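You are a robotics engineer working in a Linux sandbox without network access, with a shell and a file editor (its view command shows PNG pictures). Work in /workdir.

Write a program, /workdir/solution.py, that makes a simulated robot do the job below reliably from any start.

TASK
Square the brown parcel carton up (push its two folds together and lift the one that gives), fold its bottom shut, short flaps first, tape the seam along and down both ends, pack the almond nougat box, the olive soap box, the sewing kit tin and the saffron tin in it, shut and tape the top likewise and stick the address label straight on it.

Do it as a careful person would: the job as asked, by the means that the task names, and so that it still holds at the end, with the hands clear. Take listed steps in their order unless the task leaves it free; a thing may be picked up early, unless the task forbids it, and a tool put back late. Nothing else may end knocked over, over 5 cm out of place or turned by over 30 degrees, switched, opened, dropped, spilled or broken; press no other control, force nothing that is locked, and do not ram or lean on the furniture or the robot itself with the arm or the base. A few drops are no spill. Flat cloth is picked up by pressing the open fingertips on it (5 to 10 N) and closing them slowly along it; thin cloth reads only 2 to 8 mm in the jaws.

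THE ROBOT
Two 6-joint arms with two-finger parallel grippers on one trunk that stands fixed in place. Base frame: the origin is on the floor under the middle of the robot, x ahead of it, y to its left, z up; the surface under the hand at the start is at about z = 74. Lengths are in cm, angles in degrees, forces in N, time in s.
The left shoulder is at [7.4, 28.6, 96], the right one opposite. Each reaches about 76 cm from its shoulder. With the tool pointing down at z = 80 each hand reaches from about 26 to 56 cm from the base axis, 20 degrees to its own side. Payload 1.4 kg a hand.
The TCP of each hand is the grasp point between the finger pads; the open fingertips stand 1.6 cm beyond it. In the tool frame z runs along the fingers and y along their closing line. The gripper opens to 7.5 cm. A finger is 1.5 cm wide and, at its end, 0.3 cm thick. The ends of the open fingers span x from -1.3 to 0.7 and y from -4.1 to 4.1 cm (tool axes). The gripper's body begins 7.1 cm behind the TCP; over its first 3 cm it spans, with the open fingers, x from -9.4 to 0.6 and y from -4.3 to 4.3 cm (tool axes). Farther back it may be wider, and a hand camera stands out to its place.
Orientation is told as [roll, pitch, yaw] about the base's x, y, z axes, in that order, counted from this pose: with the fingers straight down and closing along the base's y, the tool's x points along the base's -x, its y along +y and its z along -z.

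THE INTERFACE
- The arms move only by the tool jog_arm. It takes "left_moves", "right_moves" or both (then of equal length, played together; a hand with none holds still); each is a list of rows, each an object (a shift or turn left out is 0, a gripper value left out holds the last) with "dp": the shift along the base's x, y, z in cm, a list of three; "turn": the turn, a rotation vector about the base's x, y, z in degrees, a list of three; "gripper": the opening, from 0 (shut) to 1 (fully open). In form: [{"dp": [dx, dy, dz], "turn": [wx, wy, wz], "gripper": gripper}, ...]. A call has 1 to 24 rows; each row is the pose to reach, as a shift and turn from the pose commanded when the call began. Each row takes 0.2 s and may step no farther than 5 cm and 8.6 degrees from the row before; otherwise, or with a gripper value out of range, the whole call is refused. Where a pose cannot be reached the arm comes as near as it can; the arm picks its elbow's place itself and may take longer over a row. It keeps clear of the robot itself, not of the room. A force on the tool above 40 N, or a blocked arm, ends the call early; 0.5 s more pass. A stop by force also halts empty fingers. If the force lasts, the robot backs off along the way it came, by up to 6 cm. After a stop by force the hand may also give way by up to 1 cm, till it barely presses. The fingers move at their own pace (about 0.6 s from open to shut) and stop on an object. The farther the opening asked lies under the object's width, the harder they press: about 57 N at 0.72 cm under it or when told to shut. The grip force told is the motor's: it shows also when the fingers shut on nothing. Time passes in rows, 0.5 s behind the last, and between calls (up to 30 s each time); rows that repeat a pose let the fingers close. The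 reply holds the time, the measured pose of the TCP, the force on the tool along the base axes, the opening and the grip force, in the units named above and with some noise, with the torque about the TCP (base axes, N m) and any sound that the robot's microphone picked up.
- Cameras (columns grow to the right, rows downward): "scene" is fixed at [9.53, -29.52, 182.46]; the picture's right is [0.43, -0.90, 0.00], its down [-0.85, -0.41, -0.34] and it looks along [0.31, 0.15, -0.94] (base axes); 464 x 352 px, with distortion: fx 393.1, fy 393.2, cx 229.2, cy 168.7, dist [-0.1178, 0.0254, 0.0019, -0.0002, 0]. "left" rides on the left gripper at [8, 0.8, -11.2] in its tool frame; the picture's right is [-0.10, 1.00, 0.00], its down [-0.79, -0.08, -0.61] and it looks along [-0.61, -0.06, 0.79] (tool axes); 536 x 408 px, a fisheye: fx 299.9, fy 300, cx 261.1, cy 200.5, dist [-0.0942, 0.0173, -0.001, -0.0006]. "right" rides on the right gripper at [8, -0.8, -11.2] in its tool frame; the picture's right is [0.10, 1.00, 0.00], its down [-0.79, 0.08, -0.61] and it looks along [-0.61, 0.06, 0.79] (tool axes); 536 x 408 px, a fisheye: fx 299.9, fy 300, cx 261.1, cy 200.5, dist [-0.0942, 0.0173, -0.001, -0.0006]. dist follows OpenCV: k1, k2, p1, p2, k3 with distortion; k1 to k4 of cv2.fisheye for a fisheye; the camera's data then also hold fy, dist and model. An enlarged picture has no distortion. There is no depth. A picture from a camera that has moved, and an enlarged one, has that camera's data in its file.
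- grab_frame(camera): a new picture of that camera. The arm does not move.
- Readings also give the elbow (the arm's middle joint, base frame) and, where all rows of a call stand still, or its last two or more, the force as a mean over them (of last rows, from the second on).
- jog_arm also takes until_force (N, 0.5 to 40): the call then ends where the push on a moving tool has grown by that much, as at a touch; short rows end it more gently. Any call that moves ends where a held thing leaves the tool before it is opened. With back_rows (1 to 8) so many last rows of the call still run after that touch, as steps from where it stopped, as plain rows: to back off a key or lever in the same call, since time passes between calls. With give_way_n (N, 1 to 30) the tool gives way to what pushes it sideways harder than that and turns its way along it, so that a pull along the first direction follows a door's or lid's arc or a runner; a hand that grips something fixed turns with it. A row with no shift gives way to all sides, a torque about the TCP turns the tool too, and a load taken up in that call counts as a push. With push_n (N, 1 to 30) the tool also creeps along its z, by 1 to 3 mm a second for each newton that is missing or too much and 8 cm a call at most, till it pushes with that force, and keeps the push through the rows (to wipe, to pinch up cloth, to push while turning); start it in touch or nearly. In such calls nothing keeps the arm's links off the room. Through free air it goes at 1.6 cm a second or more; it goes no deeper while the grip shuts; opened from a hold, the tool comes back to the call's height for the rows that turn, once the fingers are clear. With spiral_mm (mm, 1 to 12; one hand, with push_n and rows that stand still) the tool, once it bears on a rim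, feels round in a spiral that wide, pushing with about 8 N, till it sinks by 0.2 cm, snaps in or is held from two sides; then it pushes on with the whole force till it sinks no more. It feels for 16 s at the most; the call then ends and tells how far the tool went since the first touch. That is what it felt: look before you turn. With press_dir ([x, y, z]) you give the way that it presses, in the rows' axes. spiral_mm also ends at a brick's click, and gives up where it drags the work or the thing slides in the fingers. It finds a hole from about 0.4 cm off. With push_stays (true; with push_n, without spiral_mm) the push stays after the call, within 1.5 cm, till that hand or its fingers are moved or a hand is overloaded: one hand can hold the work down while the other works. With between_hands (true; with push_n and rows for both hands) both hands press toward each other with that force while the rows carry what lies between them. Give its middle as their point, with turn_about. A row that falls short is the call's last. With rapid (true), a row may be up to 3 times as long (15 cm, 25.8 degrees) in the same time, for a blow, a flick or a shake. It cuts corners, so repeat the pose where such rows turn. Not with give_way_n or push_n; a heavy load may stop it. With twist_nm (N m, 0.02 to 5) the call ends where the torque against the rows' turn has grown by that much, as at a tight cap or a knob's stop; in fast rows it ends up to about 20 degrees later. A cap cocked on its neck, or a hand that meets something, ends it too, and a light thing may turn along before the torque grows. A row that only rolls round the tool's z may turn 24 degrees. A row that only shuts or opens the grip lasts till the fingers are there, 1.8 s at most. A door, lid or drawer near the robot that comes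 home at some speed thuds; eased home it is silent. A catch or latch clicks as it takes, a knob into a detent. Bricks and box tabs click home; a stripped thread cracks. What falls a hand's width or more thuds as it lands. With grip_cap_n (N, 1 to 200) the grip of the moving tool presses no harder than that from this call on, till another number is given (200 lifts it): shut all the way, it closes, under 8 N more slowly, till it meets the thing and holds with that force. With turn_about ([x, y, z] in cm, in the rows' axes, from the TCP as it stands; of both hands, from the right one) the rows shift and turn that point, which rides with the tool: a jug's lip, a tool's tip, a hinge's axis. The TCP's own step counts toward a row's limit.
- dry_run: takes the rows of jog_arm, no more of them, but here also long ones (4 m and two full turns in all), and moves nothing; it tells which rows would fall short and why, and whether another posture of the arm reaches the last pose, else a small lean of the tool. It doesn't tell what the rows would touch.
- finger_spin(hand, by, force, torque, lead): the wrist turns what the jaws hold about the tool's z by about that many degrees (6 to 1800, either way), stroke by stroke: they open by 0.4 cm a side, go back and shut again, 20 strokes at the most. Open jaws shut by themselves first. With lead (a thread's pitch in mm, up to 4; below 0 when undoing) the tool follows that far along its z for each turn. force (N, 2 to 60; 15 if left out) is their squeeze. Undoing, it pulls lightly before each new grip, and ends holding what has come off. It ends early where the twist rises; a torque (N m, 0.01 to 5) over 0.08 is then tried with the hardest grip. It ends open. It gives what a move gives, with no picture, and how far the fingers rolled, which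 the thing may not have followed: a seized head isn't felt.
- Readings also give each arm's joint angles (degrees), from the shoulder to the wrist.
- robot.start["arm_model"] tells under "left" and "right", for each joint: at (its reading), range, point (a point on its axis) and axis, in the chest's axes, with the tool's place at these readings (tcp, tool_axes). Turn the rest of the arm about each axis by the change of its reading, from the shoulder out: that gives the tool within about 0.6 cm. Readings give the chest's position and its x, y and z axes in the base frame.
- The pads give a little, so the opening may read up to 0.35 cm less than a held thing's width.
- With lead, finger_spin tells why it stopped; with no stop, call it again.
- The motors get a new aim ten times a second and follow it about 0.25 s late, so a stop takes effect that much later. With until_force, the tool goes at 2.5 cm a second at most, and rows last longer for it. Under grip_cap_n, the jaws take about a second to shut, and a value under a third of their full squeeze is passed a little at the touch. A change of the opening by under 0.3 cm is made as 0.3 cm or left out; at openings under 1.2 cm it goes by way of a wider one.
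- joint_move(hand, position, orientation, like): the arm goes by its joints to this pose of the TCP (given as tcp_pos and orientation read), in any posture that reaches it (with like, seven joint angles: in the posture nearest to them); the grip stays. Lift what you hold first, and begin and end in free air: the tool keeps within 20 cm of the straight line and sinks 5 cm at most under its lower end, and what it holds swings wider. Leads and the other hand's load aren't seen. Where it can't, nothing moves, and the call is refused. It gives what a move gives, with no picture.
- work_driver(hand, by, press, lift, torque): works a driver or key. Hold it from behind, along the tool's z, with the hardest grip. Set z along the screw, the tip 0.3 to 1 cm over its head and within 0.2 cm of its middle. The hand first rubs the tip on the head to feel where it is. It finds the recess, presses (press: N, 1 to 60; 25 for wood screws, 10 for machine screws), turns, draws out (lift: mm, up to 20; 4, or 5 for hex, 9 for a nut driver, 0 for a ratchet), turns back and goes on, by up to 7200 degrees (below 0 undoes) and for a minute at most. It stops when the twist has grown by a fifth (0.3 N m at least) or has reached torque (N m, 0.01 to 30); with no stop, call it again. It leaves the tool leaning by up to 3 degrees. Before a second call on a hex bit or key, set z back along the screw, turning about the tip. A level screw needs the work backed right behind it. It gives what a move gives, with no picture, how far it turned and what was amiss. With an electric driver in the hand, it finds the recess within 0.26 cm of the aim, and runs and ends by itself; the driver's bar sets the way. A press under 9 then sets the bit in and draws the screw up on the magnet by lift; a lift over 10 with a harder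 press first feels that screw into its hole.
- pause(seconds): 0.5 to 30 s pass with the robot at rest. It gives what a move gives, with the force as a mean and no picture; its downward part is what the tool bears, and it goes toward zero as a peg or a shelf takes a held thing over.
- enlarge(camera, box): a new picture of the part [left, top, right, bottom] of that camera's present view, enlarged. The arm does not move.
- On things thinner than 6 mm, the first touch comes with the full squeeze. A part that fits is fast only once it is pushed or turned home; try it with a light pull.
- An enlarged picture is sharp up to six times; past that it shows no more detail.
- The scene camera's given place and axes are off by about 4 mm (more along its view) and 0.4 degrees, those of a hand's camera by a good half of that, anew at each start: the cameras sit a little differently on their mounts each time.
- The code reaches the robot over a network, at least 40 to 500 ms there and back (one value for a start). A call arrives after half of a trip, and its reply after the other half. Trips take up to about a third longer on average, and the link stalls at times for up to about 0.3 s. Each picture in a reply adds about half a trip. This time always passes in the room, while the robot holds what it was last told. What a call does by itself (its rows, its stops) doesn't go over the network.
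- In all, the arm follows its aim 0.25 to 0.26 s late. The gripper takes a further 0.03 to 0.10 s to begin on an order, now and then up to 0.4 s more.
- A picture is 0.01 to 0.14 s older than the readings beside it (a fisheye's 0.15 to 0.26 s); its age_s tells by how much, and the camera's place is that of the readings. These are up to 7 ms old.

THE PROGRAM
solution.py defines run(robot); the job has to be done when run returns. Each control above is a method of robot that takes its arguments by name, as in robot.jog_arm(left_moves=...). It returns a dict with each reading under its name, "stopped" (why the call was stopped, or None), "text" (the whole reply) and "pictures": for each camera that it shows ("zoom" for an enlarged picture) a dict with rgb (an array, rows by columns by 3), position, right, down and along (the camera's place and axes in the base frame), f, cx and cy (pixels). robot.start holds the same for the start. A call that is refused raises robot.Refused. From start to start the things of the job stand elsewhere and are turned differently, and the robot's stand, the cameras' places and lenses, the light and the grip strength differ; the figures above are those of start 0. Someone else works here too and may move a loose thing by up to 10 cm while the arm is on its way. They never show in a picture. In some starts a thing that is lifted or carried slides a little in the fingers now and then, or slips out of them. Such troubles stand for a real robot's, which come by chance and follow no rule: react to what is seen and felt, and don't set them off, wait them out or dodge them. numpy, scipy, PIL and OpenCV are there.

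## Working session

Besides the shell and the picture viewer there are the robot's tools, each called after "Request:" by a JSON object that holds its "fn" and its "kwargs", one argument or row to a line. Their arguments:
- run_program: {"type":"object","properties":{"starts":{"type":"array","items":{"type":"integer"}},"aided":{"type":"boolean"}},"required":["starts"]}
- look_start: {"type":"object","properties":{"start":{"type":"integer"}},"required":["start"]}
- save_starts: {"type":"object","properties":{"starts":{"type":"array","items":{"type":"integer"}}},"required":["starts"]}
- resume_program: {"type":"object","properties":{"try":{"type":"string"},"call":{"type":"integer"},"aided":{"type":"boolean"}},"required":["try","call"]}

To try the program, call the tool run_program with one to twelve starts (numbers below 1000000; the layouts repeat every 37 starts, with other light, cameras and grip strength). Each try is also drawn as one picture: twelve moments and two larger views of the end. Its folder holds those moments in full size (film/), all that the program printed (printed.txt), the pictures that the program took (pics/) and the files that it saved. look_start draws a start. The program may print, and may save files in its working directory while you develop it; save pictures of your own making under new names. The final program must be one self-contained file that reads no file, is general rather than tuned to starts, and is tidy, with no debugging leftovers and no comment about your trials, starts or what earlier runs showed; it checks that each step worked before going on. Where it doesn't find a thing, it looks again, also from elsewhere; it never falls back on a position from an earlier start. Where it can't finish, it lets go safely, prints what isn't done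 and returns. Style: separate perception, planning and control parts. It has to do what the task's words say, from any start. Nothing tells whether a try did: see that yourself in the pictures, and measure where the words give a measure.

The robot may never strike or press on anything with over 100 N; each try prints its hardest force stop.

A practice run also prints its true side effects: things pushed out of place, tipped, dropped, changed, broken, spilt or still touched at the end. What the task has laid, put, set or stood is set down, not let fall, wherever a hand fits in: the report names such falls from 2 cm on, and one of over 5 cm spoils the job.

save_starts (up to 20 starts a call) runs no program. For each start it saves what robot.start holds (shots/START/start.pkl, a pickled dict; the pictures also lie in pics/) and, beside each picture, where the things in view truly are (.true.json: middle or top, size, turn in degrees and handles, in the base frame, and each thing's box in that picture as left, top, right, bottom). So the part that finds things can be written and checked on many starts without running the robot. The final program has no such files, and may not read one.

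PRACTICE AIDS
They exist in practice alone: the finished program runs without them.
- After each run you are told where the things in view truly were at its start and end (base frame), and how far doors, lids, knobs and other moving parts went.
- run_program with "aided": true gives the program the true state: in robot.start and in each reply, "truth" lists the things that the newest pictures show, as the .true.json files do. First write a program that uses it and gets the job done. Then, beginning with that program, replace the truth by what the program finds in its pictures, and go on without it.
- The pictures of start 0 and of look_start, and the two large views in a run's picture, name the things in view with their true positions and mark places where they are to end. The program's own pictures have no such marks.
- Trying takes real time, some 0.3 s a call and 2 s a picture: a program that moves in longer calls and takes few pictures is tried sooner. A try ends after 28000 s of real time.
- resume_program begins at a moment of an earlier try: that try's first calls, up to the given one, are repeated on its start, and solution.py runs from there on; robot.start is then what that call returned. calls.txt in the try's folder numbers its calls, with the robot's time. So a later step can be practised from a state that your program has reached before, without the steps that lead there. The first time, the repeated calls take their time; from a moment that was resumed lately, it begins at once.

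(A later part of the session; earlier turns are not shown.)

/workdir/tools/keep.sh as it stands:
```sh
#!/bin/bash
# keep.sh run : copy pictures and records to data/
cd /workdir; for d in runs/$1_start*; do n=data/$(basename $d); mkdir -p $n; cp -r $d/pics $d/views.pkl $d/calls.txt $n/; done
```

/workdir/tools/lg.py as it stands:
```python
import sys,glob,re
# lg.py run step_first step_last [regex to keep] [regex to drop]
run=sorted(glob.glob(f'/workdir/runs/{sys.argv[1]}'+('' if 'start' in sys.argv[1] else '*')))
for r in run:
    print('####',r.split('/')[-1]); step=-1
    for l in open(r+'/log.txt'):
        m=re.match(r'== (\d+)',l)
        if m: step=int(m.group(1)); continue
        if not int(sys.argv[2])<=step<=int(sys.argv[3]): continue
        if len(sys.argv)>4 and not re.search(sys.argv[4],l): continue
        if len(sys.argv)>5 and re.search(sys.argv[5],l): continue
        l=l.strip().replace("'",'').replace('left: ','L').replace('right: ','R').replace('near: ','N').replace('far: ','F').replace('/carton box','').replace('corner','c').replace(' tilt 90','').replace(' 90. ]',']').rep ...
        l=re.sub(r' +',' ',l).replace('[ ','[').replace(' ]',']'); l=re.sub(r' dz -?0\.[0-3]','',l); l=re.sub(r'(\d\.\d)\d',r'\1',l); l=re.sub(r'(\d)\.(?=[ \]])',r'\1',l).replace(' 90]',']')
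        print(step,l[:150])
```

Request:
{"fn": "run_program", "kwargs": {
  "starts": [44,35,41,54,39,47,52,59],
  "aided": true
}}

```text
start 44: the program ran to its end; ended at 637 s after 209 calls; force stops 0; side effects: none; picture: runs/136_start44/film.png
truly, at the start (base frame, cm): brown parcel carton middle [46.0, 4.5, 74.2], turned -90.0 degrees; almond nougat box middle [60.4, -43.7, 75.3], turned -1.0 degrees; brown parcel carton inside top [41.5, 4.5, 82.8], turned -90.0 degrees; olive soap box middle [39.0, -31.2, 75.7], turned -88.0 degrees; sewing kit tin middle [51.2, -30.5, 75.2], turned -71.0 degrees; saffron tin middle [36.4, -46.7, 75.2], turned -98.0 degrees; address label middle [50.5, 42.5, 81.5], turned -90.0 degrees; softener insert middle [42.5, -53.6, 75.9], turned -87.0 degrees; label feeder middle [53.1, 42.5, 77.7], turned -90.0 degrees; drawer front panel middle [38.3, -70.0, 77.6], turned -90.0 degrees; red tape gun middle [49.4, 26.5, 76.9], turned 0.0 degrees; liquid detergent gate middle [55.0, -54.0, 76.8], turned -85.0 degrees; brown parcel carton left bottom flap middle [37.0, 8.0, 74.9], turned to 0.0 degrees (shut 90.0, open 0.0); brown parcel carton right bottom flap middle [37.0, -16.0, 74.5], turned to -0.0 degrees (shut 90.0, open 0.0); soap drawer body middle [54.6, -70.0, 76.4], turned -90.0 degrees; brown parcel carton left wall middle [46.0, 8.0, 74.9], turned to 2.0 degrees (shut 90.0, open 0.0)
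truly, at the end (base frame, cm): brown parcel carton middle [35.4, 7.7, 87.6], turned -134.0 degrees; almond nougat box middle [60.4, -43.7, 75.3], turned -1.0 degrees; brown parcel carton inside top [41.7, 1.7, 92.1], turned -134.0 degrees; olive soap box middle [39.0, -31.2, 75.7], turned -88.0 degrees; sewing kit tin middle [51.2, -30.5, 75.2], turned -71.0 degrees; saffron tin middle [36.4, -46.7, 75.2], turned -98.0 degrees; address label middle [50.5, 42.5, 81.5], turned -90.0 degrees; brown parcel carton front bottom flap middle [38.5, 4.7, 92.7], turned to 90.3 degrees (shut 90.0, open 0.0); brown parcel carton left bottom flap middle [46.8, 7.2, 92.1], turned to 93.5 degrees (shut 90.0, open 0.0); brown parcel carton left wall middle [49.9, 10.2, 87.6], turned to 87.8 degrees (shut 90.0, open 0.0); brown parcel carton front top flap middle [35.5, 7.7, 78.3], turned to 0.5 degrees (shut 90.0, open 0.0); brown parcel carton right bottom flap middle [36.0, -4.3, 91.6], turned to 99.4 degrees (shut 90.0, open 0.0); softener insert middle [42.5, -53.6, 75.9], turned -87.0 degrees; brown parcel carton back bottom flap middle [44.4, -1.8, 92.7], turned to 90.5 degrees (shut 90.0, open 0.0); drawer front panel middle [38.3, -70.0, 77.6], turned -90.0 degrees; brown parcel carton right wall middle [33.0, -7.3, 87.6], turned to 87.8 degrees (shut 90.0, open 0.0)
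truly, parts that move: brown parcel carton left bottom flap turns from 90 (shut) to 0 (open) degrees: 0 at the start, -1.3 to 154.4 on the way, 93.5 at the end; brown parcel carton right bottom flap turns from 90 (shut) to 0 (open) degrees: -0 at the start, -0.7 to 163.8 on the way, 99.4 at the end; brown parcel carton left wall turns from 90 (shut) to 0 (open) degrees: 2 at the start, 2 to 135 on the way, 87.8 at the end; brown parcel carton front bottom flap turns from 90 (shut) to 0 (open) degrees: 0 at the start, -0.4 to 90.4 on the way, 90.3 at the end; brown parcel carton back bottom flap turns from 90 (shut) to 0 (open) degrees: 0 at the start, -3.7 to 90.5 on the way, 90.5 at the end; brown parcel carton back wall turns from 90 (shut) to 0 (open) degrees: 178 at the start, 45 to 178 on the way, 92.2 at the end; brown parcel carton back top flap turns from 90 (shut) to 0 (open) degrees: 0 at the start, 0 to 1.7 on the way, 0.9 at the end; brown parcel carton front top flap turns from 90 (shut) to 0 (open) degrees: 0 at the start, -0.2 to 1.3 on the way, 0.5 at the end

start 35: the program ran to its end; ended at 627 s after 209 calls; force stops 0; side effects: none; picture: runs/136_start35/film.png
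truly, at the start (base frame, cm): almond nougat box middle [50.2, -32.8, 75.3], turned 110.0 degrees; brown parcel carton inside top [46.3, 13.0, 82.8], turned -109.0 degrees; olive soap box middle [43.1, -21.3, 75.7], turned -95.0 degrees; sewing kit tin middle [64.2, -18.8, 75.2], turned 83.0 degrees; saffron tin middle [62.1, -27.8, 75.2], turned -161.0 degrees; address label middle [52.8, 54.4, 81.5], turned -85.0 degrees; drawer front panel middle [43.3, -60.0, 77.6], turned -90.0 degrees; softener insert middle [47.5, -43.6, 75.9], turned -87.0 degrees; brown parcel carton front bottom flap middle [41.6, 14.5, 74.2], turned to 0.0 degrees (shut 90.0, open 0.0); brown parcel carton left bottom flap middle [43.1, 17.7, 74.9], turned to 0.0 degrees (shut 90.0, open 0.0); brown parcel carton back bottom flap middle [36.1, -1.5, 75.2], turned to 0.0 degrees (shut 90.0, open 0.0); brown parcel carton right bottom flap middle [35.3, -5.0, 74.5], turned to -0.0 degrees (shut 90.0, open 0.0); brown parcel carton left wall middle [51.6, 14.8, 74.9], turned to 2.0 degrees (shut 90.0, open 0.0); brown parcel carton back wall middle [45.0, -4.6, 75.2], turned to 178.0 degrees (shut 90.0, open 0.0); liquid detergent gate middle [60.0, -44.0, 76.8], turned -85.0 degrees; bleach insert middle [46.5, -75.9, 75.9], turned -94.0 degrees
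truly, at the end (base frame, cm): brown parcel carton middle [38.1, 9.0, 87.6], turned -136.0 degrees; almond nougat box middle [50.2, -32.8, 75.3], turned 110.0 degrees; brown parcel carton inside top [44.2, 2.8, 92.1], turned -136.0 degrees; olive soap box middle [43.1, -21.4, 75.7], turned -95.0 degrees; sewing kit tin middle [64.2, -18.8, 75.2], turned 83.0 degrees; saffron tin middle [62.1, -27.8, 75.2], turned -161.0 degrees; address label middle [52.8, 54.4, 81.5], turned -85.0 degrees; brown parcel carton left wall middle [52.7, 11.0, 87.6], turned to 87.9 degrees (shut 90.0, open 0.0); brown parcel carton left bottom flap middle [49.5, 8.1, 92.2], turned to 92.2 degrees (shut 90.0, open 0.0); brown parcel carton front bottom flap middle [41.1, 5.9, 92.7], turned to 90.3 degrees (shut 90.0, open 0.0); red tape gun middle [62.2, 31.5, 78.9], turned -52.0 degrees; brown parcel carton left top flap middle [52.7, 11.0, 78.7], turned to -0.1 degrees (shut 90.0, open 0.0); brown parcel carton front top flap middle [38.2, 9.0, 78.3], turned to 0.5 degrees (shut 90.0, open 0.0); brown parcel carton back bottom flap middle [46.8, -0.8, 92.7], turned to 90.5 degrees (shut 90.0, open 0.0); brown parcel carton right bottom flap middle [38.3, -3.0, 91.6], turned to 99.4 degrees (shut 90.0, open 0.0); brown parcel carton back wall middle [49.8, -3.9, 87.6], turned to 92.1 degrees (shut 90.0, open 0.0)
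truly, parts that move: brown parcel carton front bottom flap turns from 90 (shut) to 0 (open) degrees: 0 at the start, -0.1 to 90.3 on the way, 90.3 at the end; brown parcel carton left bottom flap turns from 90 (shut) to 0 (open) degrees: 0 at the start, 0 to 152.2 on the way, 92.2 at the end; brown parcel carton back bottom flap turns from 90 (shut) to 0 (open) degrees: 0 at the start, -2.4 to 90.5 on the way, 90.5 at the end; brown parcel carton right bottom flap turns from 90 (shut) to 0 (open) degrees: -0 at the start, -0.7 to 163.9 on the way, 99.4 at the end; brown parcel carton left wall turns from 90 (shut) to 0 (open) degrees: 2 at the start, 2 to 135 on the way, 87.9 at the end; brown parcel carton back wall turns from 90 (shut) to 0 (open) degrees: 178 at the start, 45 to 178 on the way, 92.1 at the end; brown parcel carton right wall turns from 90 (shut) to 0 (open) degrees: 2 at the start, 2 to 93.8 on the way, 87.9 at the end; brown parcel carton back top flap turns from 90 (shut) to 0 (open) degrees: 0 at the start, -0.1 to 2.5 on the way, 0.5 at the end

start 41: the program ran to its end; ended at 172 s after 92 calls; force stops 0; side effects: none; picture: runs/136_start41/film.png
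truly, at the start (base frame, cm): brown parcel carton middle [34.4, -6.9, 74.2], turned -106.0 degrees; almond nougat box middle [46.7, -52.8, 75.3], turned 112.0 degrees; brown parcel carton inside top [30.1, -5.7, 82.8], turned -106.0 degrees; olive soap box middle [35.0, -48.8, 75.7], turned 1.0 degrees; sewing kit tin middle [24.9, -42.7, 75.2], turned 164.0 degrees; saffron tin middle [53.7, -35.8, 75.2], turned -25.0 degrees; address label middle [50.4, 31.7, 81.5], turned -70.0 degrees; brown parcel carton right wall middle [28.8, -26.6, 74.5], turned to 2.0 degrees (shut 90.0, open 0.0); brown parcel carton back top flap middle [38.8, -25.8, 75.2], turned to 0.0 degrees (shut 90.0, open 0.0); brown parcel carton back wall middle [29.8, -23.2, 75.2], turned to 178.0 degrees (shut 90.0, open 0.0); brown parcel carton right bottom flap middle [20.1, -24.2, 74.5], turned to -0.0 degrees (shut 90.0, open 0.0); label feeder middle [52.8, 32.6, 77.7], turned -70.0 degrees; brown parcel carton back bottom flap middle [20.7, -20.7, 75.2], turned to 0.0 degrees (shut 90.0, open 0.0); red tape gun middle [40.0, 14.9, 76.9], turned -2.0 degrees; softener insert middle [32.5, -63.6, 75.9], turned -87.0 degrees; liquid detergent gate middle [45.0, -64.0, 76.8], turned -85.0 degrees
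truly, at the end (base frame, cm): almond nougat box middle [46.7, -52.8, 75.3], turned 112.0 degrees; brown parcel carton inside top [30.1, -5.7, 82.8], turned -106.0 degrees; olive soap box middle [35.0, -48.8, 75.7], turned 1.0 degrees; sewing kit tin middle [24.9, -42.7, 75.2], turned 164.0 degrees; saffron tin middle [53.7, -35.8, 75.2], turned -25.0 degrees; address label middle [50.4, 31.7, 81.5], turned -70.0 degrees; brown parcel carton right bottom flap middle [20.1, -24.2, 74.5], turned to -0.0 degrees (shut 90.0, open 0.0); brown parcel carton back bottom flap middle [20.7, -20.7, 75.2], turned to 0.0 degrees (shut 90.0, open 0.0); red tape gun middle [40.0, 14.9, 76.9], turned -2.0 degrees; brown parcel carton right wall middle [28.8, -26.6, 74.5], turned to 2.0 degrees (shut 90.0, open 0.0); softener insert middle [32.5, -63.6, 75.9], turned -87.0 degrees; brown parcel carton back wall middle [29.8, -23.2, 75.2], turned to 178.0 degrees (shut 90.0, open 0.0); label feeder middle [52.8, 32.6, 77.7], turned -70.0 degrees; brown parcel carton right top flap middle [37.4, -29.1, 74.5], turned to -0.0 degrees (shut 90.0, open 0.0)
truly, parts that move: brown parcel carton right wall turns from 90 (shut) to 0 (open) degrees: 2 at the start, 2 to 2 on the way, 2 at the end; brown parcel carton back top flap turns from 90 (shut) to 0 (open) degrees: 0 at the start, 0 to 0 on the way, 0 at the end; brown parcel carton back wall turns from 90 (shut) to 0 (open) degrees: 178 at the start, 178 to 178 on the way, 178 at the end; brown parcel carton right bottom flap turns from 90 (shut) to 0 (open) degrees: -0 at the start, -0 to -0 on the way, -0 at the end; brown parcel carton back bottom flap turns from 90 (shut) to 0 (open) degrees: 0 at the start, 0 to 0 on the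 way, 0 at the end; brown parcel carton left bottom flap turns from 90 (shut) to 0 (open) degrees: 0 at the start, 0 to 0 on the way, 0 at the end; brown parcel carton right top flap turns from 90 (shut) to 0 (open) degrees: -0 at the start, -0 to -0 on the way, -0 at the end; brown parcel carton left wall turns from 90 (shut) to 0 (open) degrees: 2 at the start, 2 to 2 on the way, 2 at the end
FAILED square the carton up Failure('the flat carton does not give')

start 54: the program ran to its end; ended at 836 s after 302 calls; force stops 0; side effects: none; picture: runs/136_start54/film.png
truly, at the start (base frame, cm): almond nougat box middle [45.5, -45.2, 75.3], turned -98.0 degrees; brown parcel carton inside top [43.3, -5.7, 82.8], turned -79.0 degrees; olive soap box middle [61.1, -38.1, 75.7], turned -139.0 degrees; sewing kit tin middle [69.4, -49.5, 75.2], turned 84.0 degrees; saffron tin middle [69.7, -25.8, 75.2], turned -154.0 degrees; address label middle [61.8, 37.8, 81.5], turned -107.0 degrees; brown parcel carton left bottom flap middle [38.2, -3.1, 74.9], turned to 0.0 degrees (shut 90.0, open 0.0); brown parcel carton front bottom flap middle [38.5, -6.6, 74.2], turned to 0.0 degrees (shut 90.0, open 0.0); brown parcel carton left wall middle [47.0, -1.4, 74.9], turned to 2.0 degrees (shut 90.0, open 0.0); softener insert middle [52.5, -58.6, 75.9], turned -87.0 degrees; drawer front panel middle [48.3, -75.0, 77.6], turned -90.0 degrees; brown parcel carton left top flap middle [55.9, 0.3, 74.9], turned to 0.0 degrees (shut 90.0, open 0.0); brown parcel carton back bottom flap middle [41.7, -23.3, 75.2], turned to 0.0 degrees (shut 90.0, open 0.0); brown parcel carton front top flap middle [56.9, -3.1, 74.2], turned to 0.0 degrees (shut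 90.0, open 0.0); brown parcel carton right bottom flap middle [42.7, -26.6, 74.5], turned to -0.0 degrees (shut 90.0, open 0.0); brown parcel carton back wall middle [50.9, -21.5, 75.2], turned to 178.0 degrees (shut 90.0, open 0.0)
truly, at the end (base frame, cm): brown parcel carton middle [43.3, 0.7, 87.6], turned -138.0 degrees; almond nougat box middle [45.5, -45.2, 75.3], turned -98.0 degrees; brown parcel carton inside top [49.0, -5.8, 92.1], turned -138.0 degrees; olive soap box middle [68.4, -37.1, 75.7], turned -137.0 degrees; sewing kit tin middle [69.4, -49.5, 75.2], turned 84.0 degrees; saffron tin middle [69.7, -25.8, 75.2], turned -154.0 degrees; address label middle [61.8, 37.8, 81.5], turned -107.0 degrees; brown parcel carton front bottom flap middle [46.1, -2.6, 92.7], turned to 90.3 degrees (shut 90.0, open 0.0)
truly, parts that move: brown parcel carton left bottom flap turns from 90 (shut) to 0 (open) degrees: 0 at the start, 0 to 153.7 on the way, 93.1 at the end; brown parcel carton front bottom flap turns from 90 (shut) to 0 (open) degrees: 0 at the start, -1.3 to 90.3 on the way, 90.3 at the end; brown parcel carton left wall turns from 90 (shut) to 0 (open) degrees: 2 at the start, 2 to 135 on the way, 87.8 at the end; brown parcel carton left top flap turns from 90 (shut) to 0 (open) degrees: 0 at the start, -0.1 to 0 on the way, -0.1 at the end; brown parcel carton back bottom flap turns from 90 (shut) to 0 (open) degrees: 0 at the start, -2.8 to 90.4 on the way, 90.4 at the end; brown parcel carton front top flap turns from 90 (shut) to 0 (open) degrees: 0 at the start, -0.1 to 1.6 on the way, 0 at the end; brown parcel carton right bottom flap turns from 90 (shut) to 0 (open) degrees: -0 at the start, -0.5 to 157 on the way, 95.1 at the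 end; brown parcel carton back wall turns from 90 (shut) to 0 (open) degrees: 178 at the start, 45 to 178 on the way, 92.2 at the end
Taping broke off: the tape gun has left the seam
Taping broke off: the tape gun has left the seam
Taping broke off: the tape gun has left the seam
FAILED tape the bottom Failure('the tape does not cover the seam')

start 39: the program ran to its end; ended at 647 s after 212 calls; force stops 0; side effects: none; picture: runs/136_start39/film.png
truly, at the start (base frame, cm): almond nougat box middle [35.0, -33.2, 75.3], turned 27.0 degrees; brown parcel carton inside top [36.5, 14.5, 82.8], turned -90.0 degrees; olive soap box middle [27.3, -20.9, 75.7], turned -179.0 degrees; sewing kit tin middle [47.3, -31.0, 75.2], turned -78.0 degrees; saffron tin middle [58.2, -33.3, 75.2], turned 173.0 degrees; address label middle [45.5, 52.5, 81.5], turned -90.0 degrees; brown parcel carton back bottom flap middle [31.6, -2.5, 75.2], turned to 0.0 degrees (shut 90.0, open 0.0); brown parcel carton left bottom flap middle [32.0, 18.0, 74.9], turned to 0.0 degrees (shut 90.0, open 0.0); brown parcel carton front bottom flap middle [31.6, 14.5, 74.2], turned to 0.0 degrees (shut 90.0, open 0.0); brown parcel carton back wall middle [41.0, -2.5, 75.2], turned to 178.0 degrees (shut 90.0, open 0.0); brown parcel carton left wall middle [41.0, 18.0, 74.9], turned to 2.0 degrees (shut 90.0, open 0.0); brown parcel carton back top flap middle [50.4, -2.5, 75.2], turned to 0.0 degrees (shut 90.0, open 0.0); brown parcel carton left top flap middle [50.0, 18.0, 74.9], turned to 0.0 degrees (shut 90.0, open 0.0); brown parcel carton front top flap middle [50.4, 14.5, 74.2], turned to 0.0 degrees (shut 90.0, open 0.0); softener insert middle [37.5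, -43.6, 75.9], turned -87.0 degrees; red tape gun middle [44.4, 36.5, 76.9], turned 0.0 degrees
truly, at the end (base frame, cm): brown parcel carton middle [35.5, 8.6, 87.6], turned -136.0 degrees; almond nougat box middle [35.0, -33.2, 75.3], turned 27.0 degrees; brown parcel carton inside top [41.6, 2.4, 92.1], turned -136.0 degrees; olive soap box middle [27.3, -20.9, 75.7], turned -179.0 degrees; sewing kit tin middle [47.3, -31.0, 75.2], turned -78.0 degrees; saffron tin middle [58.2, -33.3, 75.2], turned 173.0 degrees; address label middle [45.5, 52.5, 81.5], turned -90.0 degrees; drawer front panel middle [33.3, -60.0, 77.6], turned -90.0 degrees; softener insert middle [37.5, -43.6, 75.9], turned -87.0 degrees; liquid detergent gate middle [50.0, -44.0, 76.8], turned -85.0 degrees; bleach insert middle [36.5, -75.9, 75.9], turned -94.0 degrees
truly, parts that move: brown parcel carton back bottom flap turns from 90 (shut) to 0 (open) degrees: 0 at the start, -4 to 90.4 on the way, 90.3 at the end; brown parcel carton left bottom flap turns from 90 (shut) to 0 (open) degrees: 0 at the start, 0 to 149.9 on the way, 90.7 at the end; brown parcel carton front bottom flap turns from 90 (shut) to 0 (open) degrees: 0 at the start, -1.3 to 90.3 on the way, 90.2 at the end; brown parcel carton back wall turns from 90 (shut) to 0 (open) degrees: 178 at the start, 45 to 178 on the way, 92.1 at the end; brown parcel carton left wall turns from 90 (shut) to 0 (open) degrees: 2 at the start, 2 to 135 on the way, 87.9 at the end; brown parcel carton back top flap turns from 90 (shut) to 0 (open) degrees: 0 at the start, 0 to 5 on the way, 0.5 at the end; brown parcel carton left top flap turns from 90 (shut) to 0 (open) degrees: 0 at the start, 0 to 0 on the way, -0 at the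 end; brown parcel carton front top flap turns from 90 (shut) to 0 (open) degrees: 0 at the start, -3.1 to 1.7 on the way, 0.6 at the end

start 47: the program ran to its end; ended at 614 s after 203 calls; force stops 0; side effects: parcel gun is still touched; picture: runs/136_start47/film.png
truly, at the start (base frame, cm): almond nougat box middle [34.5, -34.9, 75.3], turned -104.0 degrees; brown parcel carton inside top [45.1, 9.9, 82.8], turned -90.0 degrees; olive soap box middle [30.1, -21.5, 75.7], turned -97.0 degrees; sewing kit tin middle [45.3, -25.1, 75.2], turned -86.0 degrees; saffron tin middle [55.6, -36.8, 75.2], turned -65.0 degrees; address label middle [42.2, 49.2, 81.5], turned -95.0 degrees; label feeder middle [44.8, 49.0, 77.7], turned -95.0 degrees; red tape gun middle [41.8, 32.2, 76.9], turned 0.0 degrees; softener insert middle [37.5, -48.6, 75.9], turned -87.0 degrees; drawer front panel middle [33.3, -65.0, 77.6], turned -90.0 degrees; liquid detergent gate middle [50.0, -49.0, 76.8], turned -85.0 degrees; brown parcel carton left bottom flap middle [40.5, 13.4, 74.9], turned to 0.0 degrees (shut 90.0, open 0.0); soap drawer body middle [49.6, -65.0, 76.4], turned -90.0 degrees; brown parcel carton front bottom flap middle [40.2, 9.9, 74.2], turned to 0.0 degrees (shut 90.0, open 0.0); brown parcel carton left wall middle [49.5, 13.4, 74.9], turned to 2.0 degrees (shut 90.0, open 0.0); bleach insert middle [36.5, -80.9, 75.9], turned -94.0 degrees
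truly, at the end (base frame, cm): brown parcel carton middle [35.5, 8.4, 87.6], turned -135.0 degrees; almond nougat box middle [34.5, -34.9, 75.3], turned -104.0 degrees; brown parcel carton inside top [41.7, 2.3, 92.1], turned -135.0 degrees; olive soap box middle [30.1, -21.5, 75.7], turned -97.0 degrees; sewing kit tin middle [45.3, -25.1, 75.2], turned -86.0 degrees; saffron tin middle [55.6, -36.8, 75.2], turned -65.0 degrees; address label middle [42.2, 49.2, 81.5], turned -95.0 degrees; red tape gun middle [53.1, 31.8, 99.1], turned -17.0 degrees; brown parcel carton left bottom flap middle [47.1, 7.9, 92.2], turned to 91.6 degrees (shut 90.0, open 0.0); brown parcel carton left wall middle [50.2, 10.9, 87.6], turned to 89.0 degrees (shut 90.0, open 0.0); brown parcel carton front bottom flap middle [38.6, 5.4, 92.7], turned to 90.3 degrees (shut 90.0, open 0.0); brown parcel carton back bottom flap middle [44.6, -0.9, 92.7], turned to 90.3 degrees (shut 90.0, open 0.0); label feeder middle [44.8, 49.0, 77.7], turned -95.0 degrees; brown parcel carton back wall middle [47.7, -4.0, 87.6], turned to 91.0 degrees (shut 90.0, open 0.0); brown parcel carton right bottom flap middle [36.1, -3.4, 91.5], turned to 100.5 degrees (shut 90.0, open 0.0)
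truly, parts that move: brown parcel carton left bottom flap turns from 90 (shut) to 0 (open) degrees: 0 at the start, -0.5 to 151.5 on the way, 91.6 at the end; brown parcel carton front bottom flap turns from 90 (shut) to 0 (open) degrees: 0 at the start, -1.2 to 90.4 on the way, 90.3 at the end; brown parcel carton left wall turns from 90 (shut) to 0 (open) degrees: 2 at the start, 2 to 135 on the way, 89 at the end; brown parcel carton back bottom flap turns from 90 (shut) to 0 (open) degrees: 0 at the start, -4.6 to 90.6 on the way, 90.3 at the end; brown parcel carton left top flap turns from 90 (shut) to 0 (open) degrees: 0 at the start, -0.1 to 0 on the way, -0.1 at the end; brown parcel carton front top flap turns from 90 (shut) to 0 (open) degrees: 0 at the start, 0 to 1.4 on the way, 1.1 at the end; brown parcel carton right bottom flap turns from 90 (shut) to 0 (open) degrees: -0 at the start, -0.7 to 165.9 on the way, 100.5 at the end; brown parcel carton back wall turns from 90 (shut) to 0 (open) degrees: 178 at the start, 45 to 178 on the way, 91 at the end
FAILED tape the bottom Failure('an arm cannot get to where it is needed')

start 52: the program ran to its end; ended at 88 s after 44 calls; force stops 0; side effects: none; picture: runs/136_start52/film.png
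truly, at the start (base frame, cm): almond nougat box middle [32.0, -46.9, 75.3], turned -152.0 degrees; brown parcel carton inside top [32.8, -1.0, 82.8], turned -67.0 degrees; olive soap box middle [36.1, -34.0, 75.7], turned -89.0 degrees; sewing kit tin middle [54.1, -35.6, 75.2], turned 39.0 degrees; saffron tin middle [47.0, -48.4, 75.2], turned 169.0 degrees; address label middle [55.8, 36.7, 81.5], turned -76.0 degrees; brown parcel carton left bottom flap middle [27.3, 0.5, 74.9], turned to 0.0 degrees (shut 90.0, open 0.0); brown parcel carton back bottom flap middle [34.8, -18.6, 75.2], turned to 0.0 degrees (shut 90.0, open 0.0); brown parcel carton left wall middle [35.6, 4.0, 74.9], turned to 2.0 degrees (shut 90.0, open 0.0); brown parcel carton front bottom flap middle [28.3, -2.9, 74.2], turned to 0.0 degrees (shut 90.0, open 0.0); brown parcel carton back wall middle [43.5, -14.9, 75.2], turned to 178.0 degrees (shut 90.0, open 0.0); brown parcel carton left top flap middle [43.9, 7.5, 74.9], turned to 0.0 degrees (shut 90.0, open 0.0); brown parcel carton front top flap middle [45.6, 4.4, 74.2], turned to 0.0 degrees (shut 90.0, open 0.0); brown parcel carton back top flap middle [52.2, -11.3, 75.2], turned to 0.0 degrees (shut 90.0, open 0.0); red tape gun middle [43.4, 21.7, 76.9], turned 1.0 degrees; softener insert middle [37.5, -58.6, 75.9], turned -87.0 degrees
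truly, at the end (base frame, cm): almond nougat box middle [32.0, -46.9, 75.3], turned -152.0 degrees; brown parcel carton inside top [32.8, -1.0, 82.8], turned -67.0 degrees; olive soap box middle [36.1, -34.0, 75.7], turned -89.0 degrees; sewing kit tin middle [54.1, -35.6, 75.2], turned 39.0 degrees; saffron tin middle [47.0, -48.4, 75.2], turned 169.0 degrees; address label middle [55.8, 36.7, 81.5], turned -76.0 degrees; brown parcel carton back bottom flap middle [34.8, -18.6, 75.2], turned to 0.0 degrees (shut 90.0, open 0.0); brown parcel carton right bottom flap middle [36.6, -21.6, 74.5], turned to -0.0 degrees (shut 90.0, open 0.0); brown parcel carton front bottom flap middle [28.3, -2.9, 74.2], turned to 0.0 degrees (shut 90.0, open 0.0); brown parcel carton left bottom flap middle [27.3, 0.5, 74.9], turned to 0.0 degrees (shut 90.0, open 0.0); brown parcel carton back wall middle [43.5, -14.9, 75.2], turned to 178.0 degrees (shut 90.0, open 0.0); brown parcel carton left wall middle [35.6, 4.0, 74.9], turned to 2.0 degrees (shut 90.0, open 0.0); brown parcel carton back top flap middle [52.2, -11.3, 75.2], turned to 0.0 degrees (shut 90.0, open 0.0); red tape gun middle [43.4, 21.7, 76.9], turned 1.0 degrees; brown parcel carton front top flap middle [45.6, 4.4, 74.2], turned to 0.0 degrees (shut 90.0, open 0.0); brown parcel carton left top flap middle [43.9, 7.5, 74.9], turned to 0.0 degrees (shut 90.0, open 0.0)
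truly, parts that move: brown parcel carton left bottom flap turns from 90 (shut) to 0 (open) degrees: 0 at the start, 0 to 0 on the way, 0 at the end; brown parcel carton back bottom flap turns from 90 (shut) to 0 (open) degrees: 0 at the start, 0 to 0 on the way, 0 at the end; brown parcel carton left wall turns from 90 (shut) to 0 (open) degrees: 2 at the start, 2 to 2 on the way, 2 at the end; brown parcel carton front bottom flap turns from 90 (shut) to 0 (open) degrees: 0 at the start, 0 to 0 on the way, 0 at the end; brown parcel carton back wall turns from 90 (shut) to 0 (open) degrees: 178 at the start, 178 to 178 on the way, 178 at the end; brown parcel carton left top flap turns from 90 (shut) to 0 (open) degrees: 0 at the start, 0 to 0 on the way, 0 at the end; brown parcel carton front top flap turns from 90 (shut) to 0 (open) degrees: 0 at the start, 0 to 0 on the way, 0 at the end; brown parcel carton back top flap turns from 90 (shut) to 0 (open) degrees: 0 at the start, 0 to 0 on the way, 0 at the end
FAILED look the table over Failure('an arm cannot get to where it is needed')

start 59: the program ran to its end; ended at 254 s after 98 calls; force stops 0; side effects: none; picture: runs/136_start59/film.png
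truly, at the start (base frame, cm): almond nougat box middle [21.7, -51.0, 75.3], turned -176.0 degrees; brown parcel carton inside top [33.4, -0.5, 82.8], turned -82.0 degrees; olive soap box middle [34.6, -35.3, 75.7], turned 50.0 degrees; sewing kit tin middle [55.5, -34.3, 75.2], turned -117.0 degrees; saffron tin middle [41.5, -45.6, 75.2], turned -112.0 degrees; address label middle [32.8, 36.0, 81.5], turned -89.0 degrees; brown parcel carton left bottom flap middle [28.4, 2.3, 74.9], turned to 0.0 degrees (shut 90.0, open 0.0); brown parcel carton front bottom flap middle [28.5, -1.2, 74.2], turned to 0.0 degrees (shut 90.0, open 0.0); brown parcel carton back bottom flap middle [30.7, -18.0, 75.2], turned to 0.0 degrees (shut 90.0, open 0.0); brown parcel carton left wall middle [37.3, 3.5, 74.9], turned to 2.0 degrees (shut 90.0, open 0.0); brown parcel carton back wall middle [40.0, -16.8, 75.2], turned to 178.0 degrees (shut 90.0, open 0.0); brown parcel carton left top flap middle [46.2, 4.7, 74.9], turned to 0.0 degrees (shut 90.0, open 0.0); brown parcel carton front top flap middle [47.1, 1.3, 74.2], turned to 0.0 degrees (shut 90.0, open 0.0); red tape gun middle [36.3, 21.6, 76.9], turned 1.0 degrees; brown parcel carton back top flap middle [49.3, -15.6, 75.2], turned to 0.0 degrees (shut 90.0, open 0.0); softener insert middle [32.5, -58.6, 75.9], turned -87.0 degrees
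truly, at the end (base frame, cm): brown parcel carton middle [35.7, 6.5, 87.6], turned -133.0 degrees; almond nougat box middle [21.7, -51.0, 75.3], turned -176.0 degrees; brown parcel carton inside top [42.0, 0.6, 92.1], turned -133.0 degrees; olive soap box middle [34.6, -35.3, 75.7], turned 50.0 degrees; sewing kit tin middle [55.5, -34.3, 75.2], turned -117.0 degrees; saffron tin middle [41.5, -45.6, 75.2], turned -112.0 degrees; address label middle [32.8, 36.0, 81.5], turned -89.0 degrees; brown parcel carton right bottom flap middle [33.8, -8.3, 96.6], turned to -0.1 degrees (shut 90.0, open 0.0); brown parcel carton front bottom flap middle [35.7, 6.5, 97.0], turned to 1.0 degrees (shut 90.0, open 0.0); brown parcel carton right wall middle [33.8, -8.4, 87.6], turned to 89.7 degrees (shut 90.0, open 0.0); brown parcel carton back bottom flap middle [48.3, -5.2, 97.0], turned to 1.0 degrees (shut 90.0, open 0.0); brown parcel carton back wall middle [48.4, -5.3, 87.6], turned to 90.3 degrees (shut 90.0, open 0.0); brown parcel carton right top flap middle [33.8, -8.3, 78.7], turned to -0.1 degrees (shut 90.0, open 0.0); brown parcel carton left bottom flap middle [50.3, 9.6, 96.6], turned to -0.3 degrees (shut 90.0, open 0.0); label feeder middle [35.4, 36.1, 77.7], turned -89.0 degrees; brown parcel carton front top flap middle [35.7, 6.5, 78.3], turned to 1.2 degrees (shut 90.0, open 0.0)
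truly, parts that move: brown parcel carton left bottom flap turns from 90 (shut) to 0 (open) degrees: 0 at the start, -0.3 to 0 on the way, -0.3 at the end; brown parcel carton front bottom flap turns from 90 (shut) to 0 (open) degrees: 0 at the start, 0 to 1.2 on the way, 1 at the end; brown parcel carton back bottom flap turns from 90 (shut) to 0 (open) degrees: 0 at the start, -4 to 1 on the way, 1 at the end; brown parcel carton left wall turns from 90 (shut) to 0 (open) degrees: 2 at the start, 2 to 135 on the way, 89.7 at the end; brown parcel carton back wall turns from 90 (shut) to 0 (open) degrees: 178 at the start, 45 to 178 on the way, 90.3 at the end; brown parcel carton left top flap turns from 90 (shut) to 0 (open) degrees: 0 at the start, -0.1 to 0 on the way, -0.1 at the end; brown parcel carton front top flap turns from 90 (shut) to 0 (open) degrees: 0 at the start, 0 to 1.2 on the way, 1.2 at the end; brown parcel carton back top flap turns from 90 (shut) to 0 (open) degrees: 0 at the start, -0.1 to 0.1 on the way, 0.1 at the end
FAILED fold the bottom shut Failure('the carton is not to be seen as it should be')
```

```bash
cd /workdir; tools/keep.sh 136; python3 tools/lg.py 136 0 0 'calibrate|FAILED|SHORT|STOP|UNSEEN|lacks|bounds'; python3 tools/lg.py 136_start41 0 1 . 'find' | cut -c1-130
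```

```text
#### 136_start35
0 [1] bounds edge 29.8 leaflet [88.2,-26.8]
0 [54] calibrate [[-0.0,-0.2,0.5,0.1,-0.6,-3.2],[0.0,0.3,0.1,-1.2,0.4,0.1]] flat err [-0.2,-0.0,0.0] 0 scene [0.7,-0.2,0.1] [(1063,0.0)] cpu 10
0 [56] bounds edge 30.4 leaflet [88.8,-26.8]
#### 136_start39
0 [1] bounds edge 20.8 leaflet [78.6,-22.0]
0 [55] calibrate [[-0.7,-0.1,0.9,-3.7,-2.0,-4.7],[-0.7,0.2,0.0,1.3,-2.8,0.4]] flat err [-0.1,-0.1,0.0] -0 scene [-0.2,-0.3,0.2] [(1284,0.1)] cpu 10
0 [57] bounds edge 20.5 leaflet [78.6,-22.3]
#### 136_start41
0 [1] bounds edge 16.0 leaflet [65.1,-34.1]
0 [56] calibrate [[0.9,0.1,-0.2,3.8,1.9,-1.5],[0.3,0.4,0.0,-1.9,-0.9,-0.7]] flat err [-0.3,-0.2,0.0] -0 scene [-0.6,0.5,0.9] [(1259,0.1)] cpu 10
0 [58] bounds edge 16.0 leaflet [70.2,-30.1]
#### 136_start44
0 [1] bounds edge 26.2 leaflet [84.0,-32.2]
0 [54] calibrate [[-0.0,0.1,0.0,2.5,-1.2,-5.6],[0.4,0.5,0.0,0.7,1.9,0.1]] flat err [-0.0,-0.1,0.0] -0 scene [-0.7,-0.5,0.5] [(1317,0.0)] cpu 10
0 [56] bounds edge 25.3 leaflet [83.7,-32.9]
#### 136_start47
0 [1] bounds edge 20.2 leaflet [74.1,-31.8]
0 [56] calibrate [[0.0,0.1,-0.2,4.0,0.0,-1.5],[0.2,0.3,0.4,1.0,0.9,-1.5]] flat err [0.1,0.0,0.0] -0 scene [-0.2,-0.9,-0.3] [(809,0.0)] cpu 9
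0 [58] bounds edge 19.9 leaflet [74.1,-32.7]
#### 136_start52
0 [1] bounds edge 20.2 leaflet [74.7,-54.0]
0 SHORT 42 calibrate/travel right row 12 (row 12: the arm would meet the robots body; short by 0.2 cm and 6.0 degrees)
0 SHORT 43 calibrate/travel right row 1 (row 1: the arm would meet the robots body; short by 0.4 cm and 5.0 degrees)
0 SHORT 44 calibrate/travel right row 1 (row 1: the arm would meet the robots body; short by 0.4 cm and 5.0 degrees)
0 [44] calibrate RAISED
0 FAILED 44 Failure(an arm cannot get to where it is needed) travel:1712 < calibrate:1857 < outer:2718 < survey:1834 < <lambda>:2569 < run:2759
#### 136_start54
0 [1] bounds edge 35.5 leaflet [93.3,-36.4]
0 [52] calibrate [[-0.2,0.7,-0.0,3.0,0.3,-2.6],[0.3,-0.1,0.2,4.4,0.3,4.3]] flat err [0.1,0.0,0.0] -1 scene [0.5,-1.0,-0.1] [(888,0.0)] cpu 9
0 [54] bounds edge 35.5 leaflet [93.9,-37.6]
#### 136_start59
0 [1] bounds edge 16.0 leaflet [69.0,-54.0]
0 [56] calibrate [[0.7,-0.1,0.3,2.0,2.7,1.1],[0.9,0.2,0.3,2.3,1.9,-3.8]] flat err [-0.3,-0.1,0.0] -1 scene [-0.1,0.3,0.6] [(1349,0.1)] cpu 10
0 [58] bounds edge 16.0 leaflet [70.8,-31.0]
#### 136_start41
0 [1] bounds edge 16.0 leaflet [65.1,-34.1]
0 [4] flat flat [32.1,-16.6] -16 err [0.0,-1.5,0.0] 0
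0 [55] flat flat [32.1,-16.6] -16 err [0.0,-1.5,0.0] 0
0 [56] calibrate [[0.9,0.1,-0.2,3.8,1.9,-1.5],[0.3,0.4,0.0,-1.9,-0.9,-0.7]] flat err [-0.3,-0.2,0.0] -0 scene [-0.6,0.5,0.9] [(125
0 [58] bounds edge 16.0 leaflet [70.2,-30.1]
0 [60] goods clutter 2
1 [64] flat flat [31.9,-15.3] -16 err [-0.1,-0.2,0.0] 0
1 SHORT 65 square_up/pop right row 2 (row 2: the arm would meet the robots body; short by 1.2 cm and 3.0 degrees)
1 SHORT 66 square_up/pop right row 1 (row 1: the arm would meet the robots body; short by 1.0 cm and 3.0 degrees)
1 [68] flat flat [32.0,-15.2] -15 err [-0.1,-0.1,0.0] 1
1 [72] flat flat [31.9,-15.2] -16 err [-0.1,-0.1,0.0] 0
1 SHORT 73 square_up/pop right row 1 (row 1: the arm would meet the robots body; short by 0.5 cm and 1.0 degrees)
1 SHORT 74 square_up/pop right row 1 (row 1: the arm would meet the robots body; short by 1.1 cm and 3.0 degrees)
1 [76] flat flat [32.0,-15.2] -15 err [-0.1,-0.1,0.0] 1
1 [80] flat flat [31.9,-15.3] -16 err [-0.1,-0.2,0.0] 0
1 SHORT 81 square_up/pop right row 1 (row 1: the arm would meet the robots body; short by 0.8 cm and 2.0 degrees)
1 SHORT 82 square_up/pop right row 1 (row 1: the arm would meet the robots body; short by 1.1 cm and 3.0 degrees)
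1 [84] flat flat [31.9,-15.3] -16 err [-0.1,-0.2,0.0] 0
1 [88] flat flat [31.9,-15.3] -16 err [-0.1,-0.2,0.0] 0
1 SHORT 89 square_up/pop right row 1 (row 1: the arm would meet the robots body; short by 0.4 cm and 1.0 degrees)
1 SHORT 90 square_up/pop right row 1 (row 1: the arm would meet the robots body; short by 1.0 cm and 3.0 degrees)
1 [92] flat flat [31.9,-15.3] -16 err [-0.1,-0.2,0.0] 0
1 FAILED 92 Failure(the flat carton does not give) square_up:2026 < run:2759
```

```bash
cd /workdir; python3 tools/lg.py 136 3 3 'grip|sight|FAILED|SHORT|STOP|close_look|taped|find|HEARD'; python3 tools/lg.py 136_start59 1 2
```

```text
#### 136_start35
3 [149] close_look gun [65.9,37.9] 6 err [0.4,0.4,0.0] 0
3 [151] close_look gun [65.8,37.8] 6 err [0.3,0.3,0.0] 0
3 [157] gun_grip [-10.8,-1.7,-1.2] [0.0,0.0,0.0] true [-8.9,-1.6,-0.2] [0.1,9.0,-0.8] roller err [-1.9,-0.4,-2.8]
3 [163] sight_gun [-9.8,-2.5,-0.2] [2.9,8.5,-0.0] true [-8.9,-1.6,-0.2] [0.1,9.4,-0.7] roller err [0.4,0.6,-0.9]
3 [165] sight_gun [-9.4,-2.6,-0.2] [2.6,9.6,-0.2] true [-9.1,-1.6,-0.4] [0.1,9.5,-0.7] roller err [0.3,0.3,-0.8]
3 [174] sight_gun [-8.9,-1.7,-0.1] [1.2,9.5,0.2] true [-8.8,-1.7,-0.2] [0.0,9.5,-0.3] roller err [-0.1,-0.0,-0.1]
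3 [176] sight_gun [-8.8,-1.4,-0.2] [0.0,9.5,0.5] true [-8.7,-1.7,-0.3] [0.0,9.6,-0.6] roller err [-0.6,-0.4,-0.1]
3 [178] sight_gun [-8.6,-1.9,-0.3] [0.6,9.4,0.2] true [-8.9,-1.6,-0.5] [0.1,9.1,-1.8] roller err [-0.4,-0.5,-0.0]
3 HEARD 184 last_wall/roll snap
3 STOP 195 tape_seam/return_gun stopped in row 18 (left hand): the arm was blocked; the commanded pose is now the measured one
3 [204] taped () True
3 [209] find gun [65.5,35.2] -34 err [3.3,3.7,-2.0] 18
#### 136_start39
3 [155] close_look gun [44.4,36.6] 0 err [-0.0,0.1,0.0] 0
3 [157] close_look gun [44.5,36.8] 0 err [0.1,0.3,0.0] 0
3 [163] gun_grip [-10.8,-1.7,-1.2] [0.0,0.0,0.0] true [-9.9,-1.5,-0.0] [0.0,-1.8,0.6] roller err [2.2,0.4,-0.4]
3 [169] sight_gun [-10.8,-1.7,-1.2] [0.0,0.0,0.0] true [-10.0,-1.3,-0.1] [0.0,-2.2,0.4] roller err [1.8,-1.1,-0.9]
3 [171] sight_gun [-10.9,-2.1,-0.8] [-0.6,-1.5,-0.1] true [-10.1,-1.5,-0.3] [0.0,-1.7,0.5] roller err [0.4,-0.3,-1.2]
3 [181] sight_gun [-10.1,-1.3,-0.0] [-1.1,-1.7,-0.3] true [-9.9,-1.5,-0.1] [0.0,-2.1,0.1] roller err [-0.1,-0.1,-0.2]
3 [183] sight_gun [-9.9,-1.1,0.2] [-0.8,-0.9,0.5] true [-9.9,-1.3,-0.0] [0.0,-1.9,0.2] roller err [-0.1,-0.3,-0.0]
3 [185] sight_gun [-9.6,-1.1,0.1] [1.9,-1.4,0.4] true [-9.9,-1.0,-0.0] [-0.0,-1.8,-1.3] roller err [-0.3,-0.6,-0.0]
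3 HEARD 191 last_wall/roll snap
3 [209] taped () True
3 [212] find gun [43.9,35.7] 0 no truth
#### 136_start41
#### 136_start44
3 [152] close_look gun [49.6,26.6] 0 err [0.1,0.1,0.0] 0
3 [154] close_look gun [49.6,26.7] 0 err [0.2,0.2,0.0] 0
3 [160] gun_grip [-9.4,-1.7,-0.6] [0.4,1.2,0.4] true [-9.7,-1.6,0.1] [0.0,1.5,-0.4] roller err [0.5,-0.2,0.6]
3 [166] sight_gun [-10.2,-1.4,-0.0] [-0.5,1.6,-0.9] true [-9.8,-1.4,-0.0] [-0.0,1.1,0.2] roller err [0.4,0.1,-0.5]
3 [168] sight_gun [-10.1,-1.7,-0.1] [-0.3,1.7,-1.3] true [-9.8,-1.6,0.0] [-0.0,1.5,0.8] roller err [0.4,0.2,-1.0]
3 [178] sight_gun [-9.6,-1.1,0.3] [-0.4,2.1,-1.0] true [-9.6,-1.7,0.1] [-0.0,1.7,0.3] roller err [-0.0,-0.0,-0.1]
3 [180] sight_gun [-9.6,-1.3,0.3] [-1.0,1.9,0.4] true [-9.6,-1.7,0.1] [0.0,1.5,-0.3] roller err [-0.6,-0.4,0.1]
3 [182] sight_gun [-9.4,-1.7,0.2] [-0.6,1.7,0.6] true [-9.7,-1.5,-0.1] [0.0,1.3,-1.1] roller err [-0.5,-0.4,0.0]
3 SHORT 184 last_wall/roll left row 8 (row 8: the arm would meet the other arm; short by 0.6 cm and 0.0 degrees)
3 HEARD 188 last_wall/roll snap
3 [206] taped () True
3 [209] find gun [50.6,25.8] 0 no truth
#### 136_start47
3 [162] close_look gun [42.0,32.3] -2 err [0.2,0.1,0.0] -2
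3 [164] close_look gun [42.5,32.4] -0 err [0.7,0.2,0.0] 0
3 STOP 167 tape_seam/take_gun stopped in row 24 (left hand): the arm was blocked; the commanded pose is now the measured one
3 [169] gun_grip [-9.4,-1.7,-0.7] [0.2,12.6,0.4] true [-9.3,-1.5,0.2] [-0.1,12.6,0.6] roller err [0.9,0.3,0.1]
3 [176] sight_gun [-9.7,-1.6,-0.4] [0.1,11.9,-0.6] true [-9.4,-1.2,0.1] [-0.0,12.7,0.1] roller err [0.5,0.4,-0.4]
3 [178] sight_gun [-9.7,-1.6,-0.5] [-0.5,11.5,-1.4] true [-9.7,-1.3,-0.0] [-0.1,12.1,0.7] roller err [0.7,0.4,-1.0]
3 [187] sight_gun [-9.4,-0.7,-0.3] [-0.3,12.1,0.1] true [-9.4,-1.2,0.2] [-0.0,12.7,0.2] roller err [-0.1,-0.6,0.2]
3 [189] sight_gun [-9.2,-0.9,-0.3] [-0.2,12.6,-1.6] true [-9.4,-1.1,-0.0] [0.1,12.5,-1.0] roller err [0.2,-0.1,0.1]
3 [191] sight_gun [-9.4,-1.0,-0.1] [0.7,13.3,-1.9] true [-9.4,-0.8,0.0] [0.2,13.3,-1.5] roller err [0.4,0.1,0.2]
3 SHORT 193 last_wall/roll left row 7 (row 7: the arm would meet the other arm; short by 1.0 cm and 0.0 degrees)
3 HEARD 196 last_wall/roll snap
3 STOP 201 return_gun/travel stopped in row 13 (left hand): the arm was blocked; the commanded pose is now the measured one
3 STOP 202 return_gun/travel stopped in row 5 (left hand): the arm was blocked; the commanded pose is now the measured one
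3 STOP 203 return_gun/travel stopped in row 5 (left hand): the arm was blocked; the commanded pose is now the measured one
3 FAILED 203 Failure(an arm cannot get to where it is needed) travel:1712 < return_gun:2349 < tape_seam:2468 < run:2759
#### 136_start52
#### 136_start54
3 [149] close_look gun [59.8,18.4] -3 err [0.0,-0.2,0.0] -1
3 [151] close_look gun [59.9,18.7] -2 err [0.1,0.1,0.0] 0
3 [157] gun_grip [-9.3,-1.7,-0.5] [0.5,2.4,0.1] true [-9.2,-1.3,0.7] [-0.0,3.4,0.0] roller err [0.8,0.3,0.2]
3 [163] sight_gun [-10.1,-1.3,0.3] [-0.6,2.7,-0.3] true [-9.6,-0.6,0.4] [-0.0,2.6,0.2] roller err [0.7,0.4,-0.6]
3 [165] sight_gun [-11.7,-1.0,-0.0] [0.3,0.5,-1.0] true [-12.2,-3.3,0.2] [0.0,-0.1,3.4] roller err [0.3,-0.4,0.3]
3 HEARD 169 tape_seam/back_off snap
3 [184] taped () False
3 [185] find gun [60.6,17.8] -3 no truth
3 [187] close_look gun [60.3,17.5] -3 err [0.1,-0.2,0.0] -0
3 [189] close_look gun [60.5,17.5] -3 err [0.3,-0.2,0.0] -0
3 [195] gun_grip [-9.5,-1.7,-0.7] [0.3,-0.2,0.3] true [-9.3,-1.3,0.4] [-0.0,0.6,0.3] roller err [0.9,0.3,0.2]
3 [200] sight_gun [-10.2,-1.2,0.0] [-0.7,0.2,-0.9] true [-9.8,-0.7,0.1] [-0.0,-0.1,-0.3] roller err [0.7,0.3,-0.5]
3 [202] sight_gun [-10.2,-1.2,-0.2] [-0.6,-0.4,-2.5] true [-10.0,-0.6,0.2] [0.0,0.1,-0.5] roller err [0.6,0.5,-1.2]
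3 [211] sight_gun [-9.4,-0.7,0.1] [-0.7,-0.1,-1.8] true [-9.7,-1.1,0.2] [-0.0,-0.6,-0.1] roller err [0.4,0.1,-0.0]
3 [213] sight_gun [-9.5,-1.0,0.2] [-1.3,0.4,0.2] true [-9.6,-1.1,0.3] [-0.0,-0.0,-0.2] roller err [-0.1,-0.3,0.1]
3 [215] sight_gun [-9.6,-1.4,0.2] [0.0,0.5,-0.1] true [-9.6,-1.0,0.3] [0.0,0.6,-0.7] roller err [0.1,0.0,0.2]
3 SHORT 216 lay/roll left row 7 (row 7: the arm would meet the other arm; short by 0.5 cm and 1.0 degrees)
3 SHORT 217 last_wall/roll left row 1 (row 1: the arm would meet the other arm; short by 0.8 cm and 1.0 degrees)
3 SHORT 218 line_up/roll left row 1 (row 1: the arm would meet the other arm; short by 1.1 cm and 0.0 degrees)
3 SHORT 221 tape_seam/back_off left row 8 (row 8: the arm would meet the other arm; short by 1.5 cm and 0.0 degrees)
3 HEARD 223 return_gun/travel snap
3 [239] taped () False
3 [241] find gun [60.6,17.5] -1 no truth
3 [243] close_look gun [60.3,17.2] -2 err [0.1,-0.2,0.0] -1
3 [245] close_look gun [60.5,17.3] -1 err [0.3,-0.1,0.0] -0
3 [251] gun_grip [-9.3,-1.7,-0.6] [0.2,0.0,0.4] true [-9.3,-1.4,0.6] [-0.0,0.6,0.0] roller err [0.9,0.1,0.3]
3 [257] sight_gun [-10.0,-1.0,0.1] [-0.4,-0.1,-0.9] true [-9.7,-0.6,0.3] [-0.0,0.3,0.0] roller err [0.6,0.5,-0.4]
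3 [259] sight_gun [-10.1,-1.1,-0.1] [0.2,-0.7,-2.0] true [-10.1,-1.0,0.3] [0.0,-0.3,0.1] roller err [0.6,0.3,-0.8]
3 [270] sight_gun [-9.4,-0.8,0.3] [-0.0,-0.2,-1.8] true [-9.6,-1.1,0.4] [-0.0,-0.4,-0.2] roller err [0.4,0.1,-0.0]
3 [272] sight_gun [-9.5,-0.7,0.3] [-1.5,0.3,2.3] true [-9.5,-1.1,0.5] [0.0,0.5,-0.3] roller err [-1.1,-1.0,0.1]
3 [274] sight_gun [-9.5,-1.4,0.4] [-0.4,0.1,0.8] true [-9.5,-1.0,0.4] [-0.0,-0.4,-1.2] roller err [-0.2,-0.4,-0.0]
3 SHORT 275 lay/roll left row 7 (row 7: the arm would meet the other arm; short by 1.1 cm and 1.0 degrees)
3 SHORT 276 last_wall/roll left row 1 (row 1: the arm would meet the other arm; short by 0.9 cm and 1.0 degrees)
3 SHORT 277 line_up/roll left row 1 (row 1: the arm would meet the other arm; short by 1.3 cm and 0.0 degrees)
3 SHORT 278 line_up/roll left row 1 (row 1: the arm would meet the other arm; short by 1.4 cm and 0.0 degrees)
3 SHORT 279 line_up/roll left row 1 (row 1: the arm would meet the other arm; short by 1.4 cm and 0.0 degrees)
3 SHORT 280 lay/roll left row 1 (row 1: the arm would meet the other arm; short by 0.9 cm and 2.0 degrees)
3 SHORT 282 tape_seam/back_off left row 4 (row 4: the arm would meet the other arm; short by 1.0 cm and 0.0 degrees)
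3 HEARD 284 return_gun/travel snap
3 [300] taped () False
3 [302] find gun [60.5,17.7] -3 no truth
3 FAILED 302 Failure(the tape does not cover the seam) tape_seam:2476 < run:2759
#### 136_start59
#### 136_start59
1 [63] flat flat [39.2,-8.4] 7 err [0.1,-0.1,0.0] -1
1 [78] carton square_up [42.8,-5.4,-1.5,0.0] moved [0.8,0.8,-1.5] err [-0.2,-0.3,0.8] c 92/93.6 tilt 0 {L0,F0}
2 [98] carton RAISED
2 FAILED 98 Failure(the carton is not to be seen as it should be) carton:1903 < outer:2718 < stand_at:2081 < fold_bottom:2243 < run:2759
```

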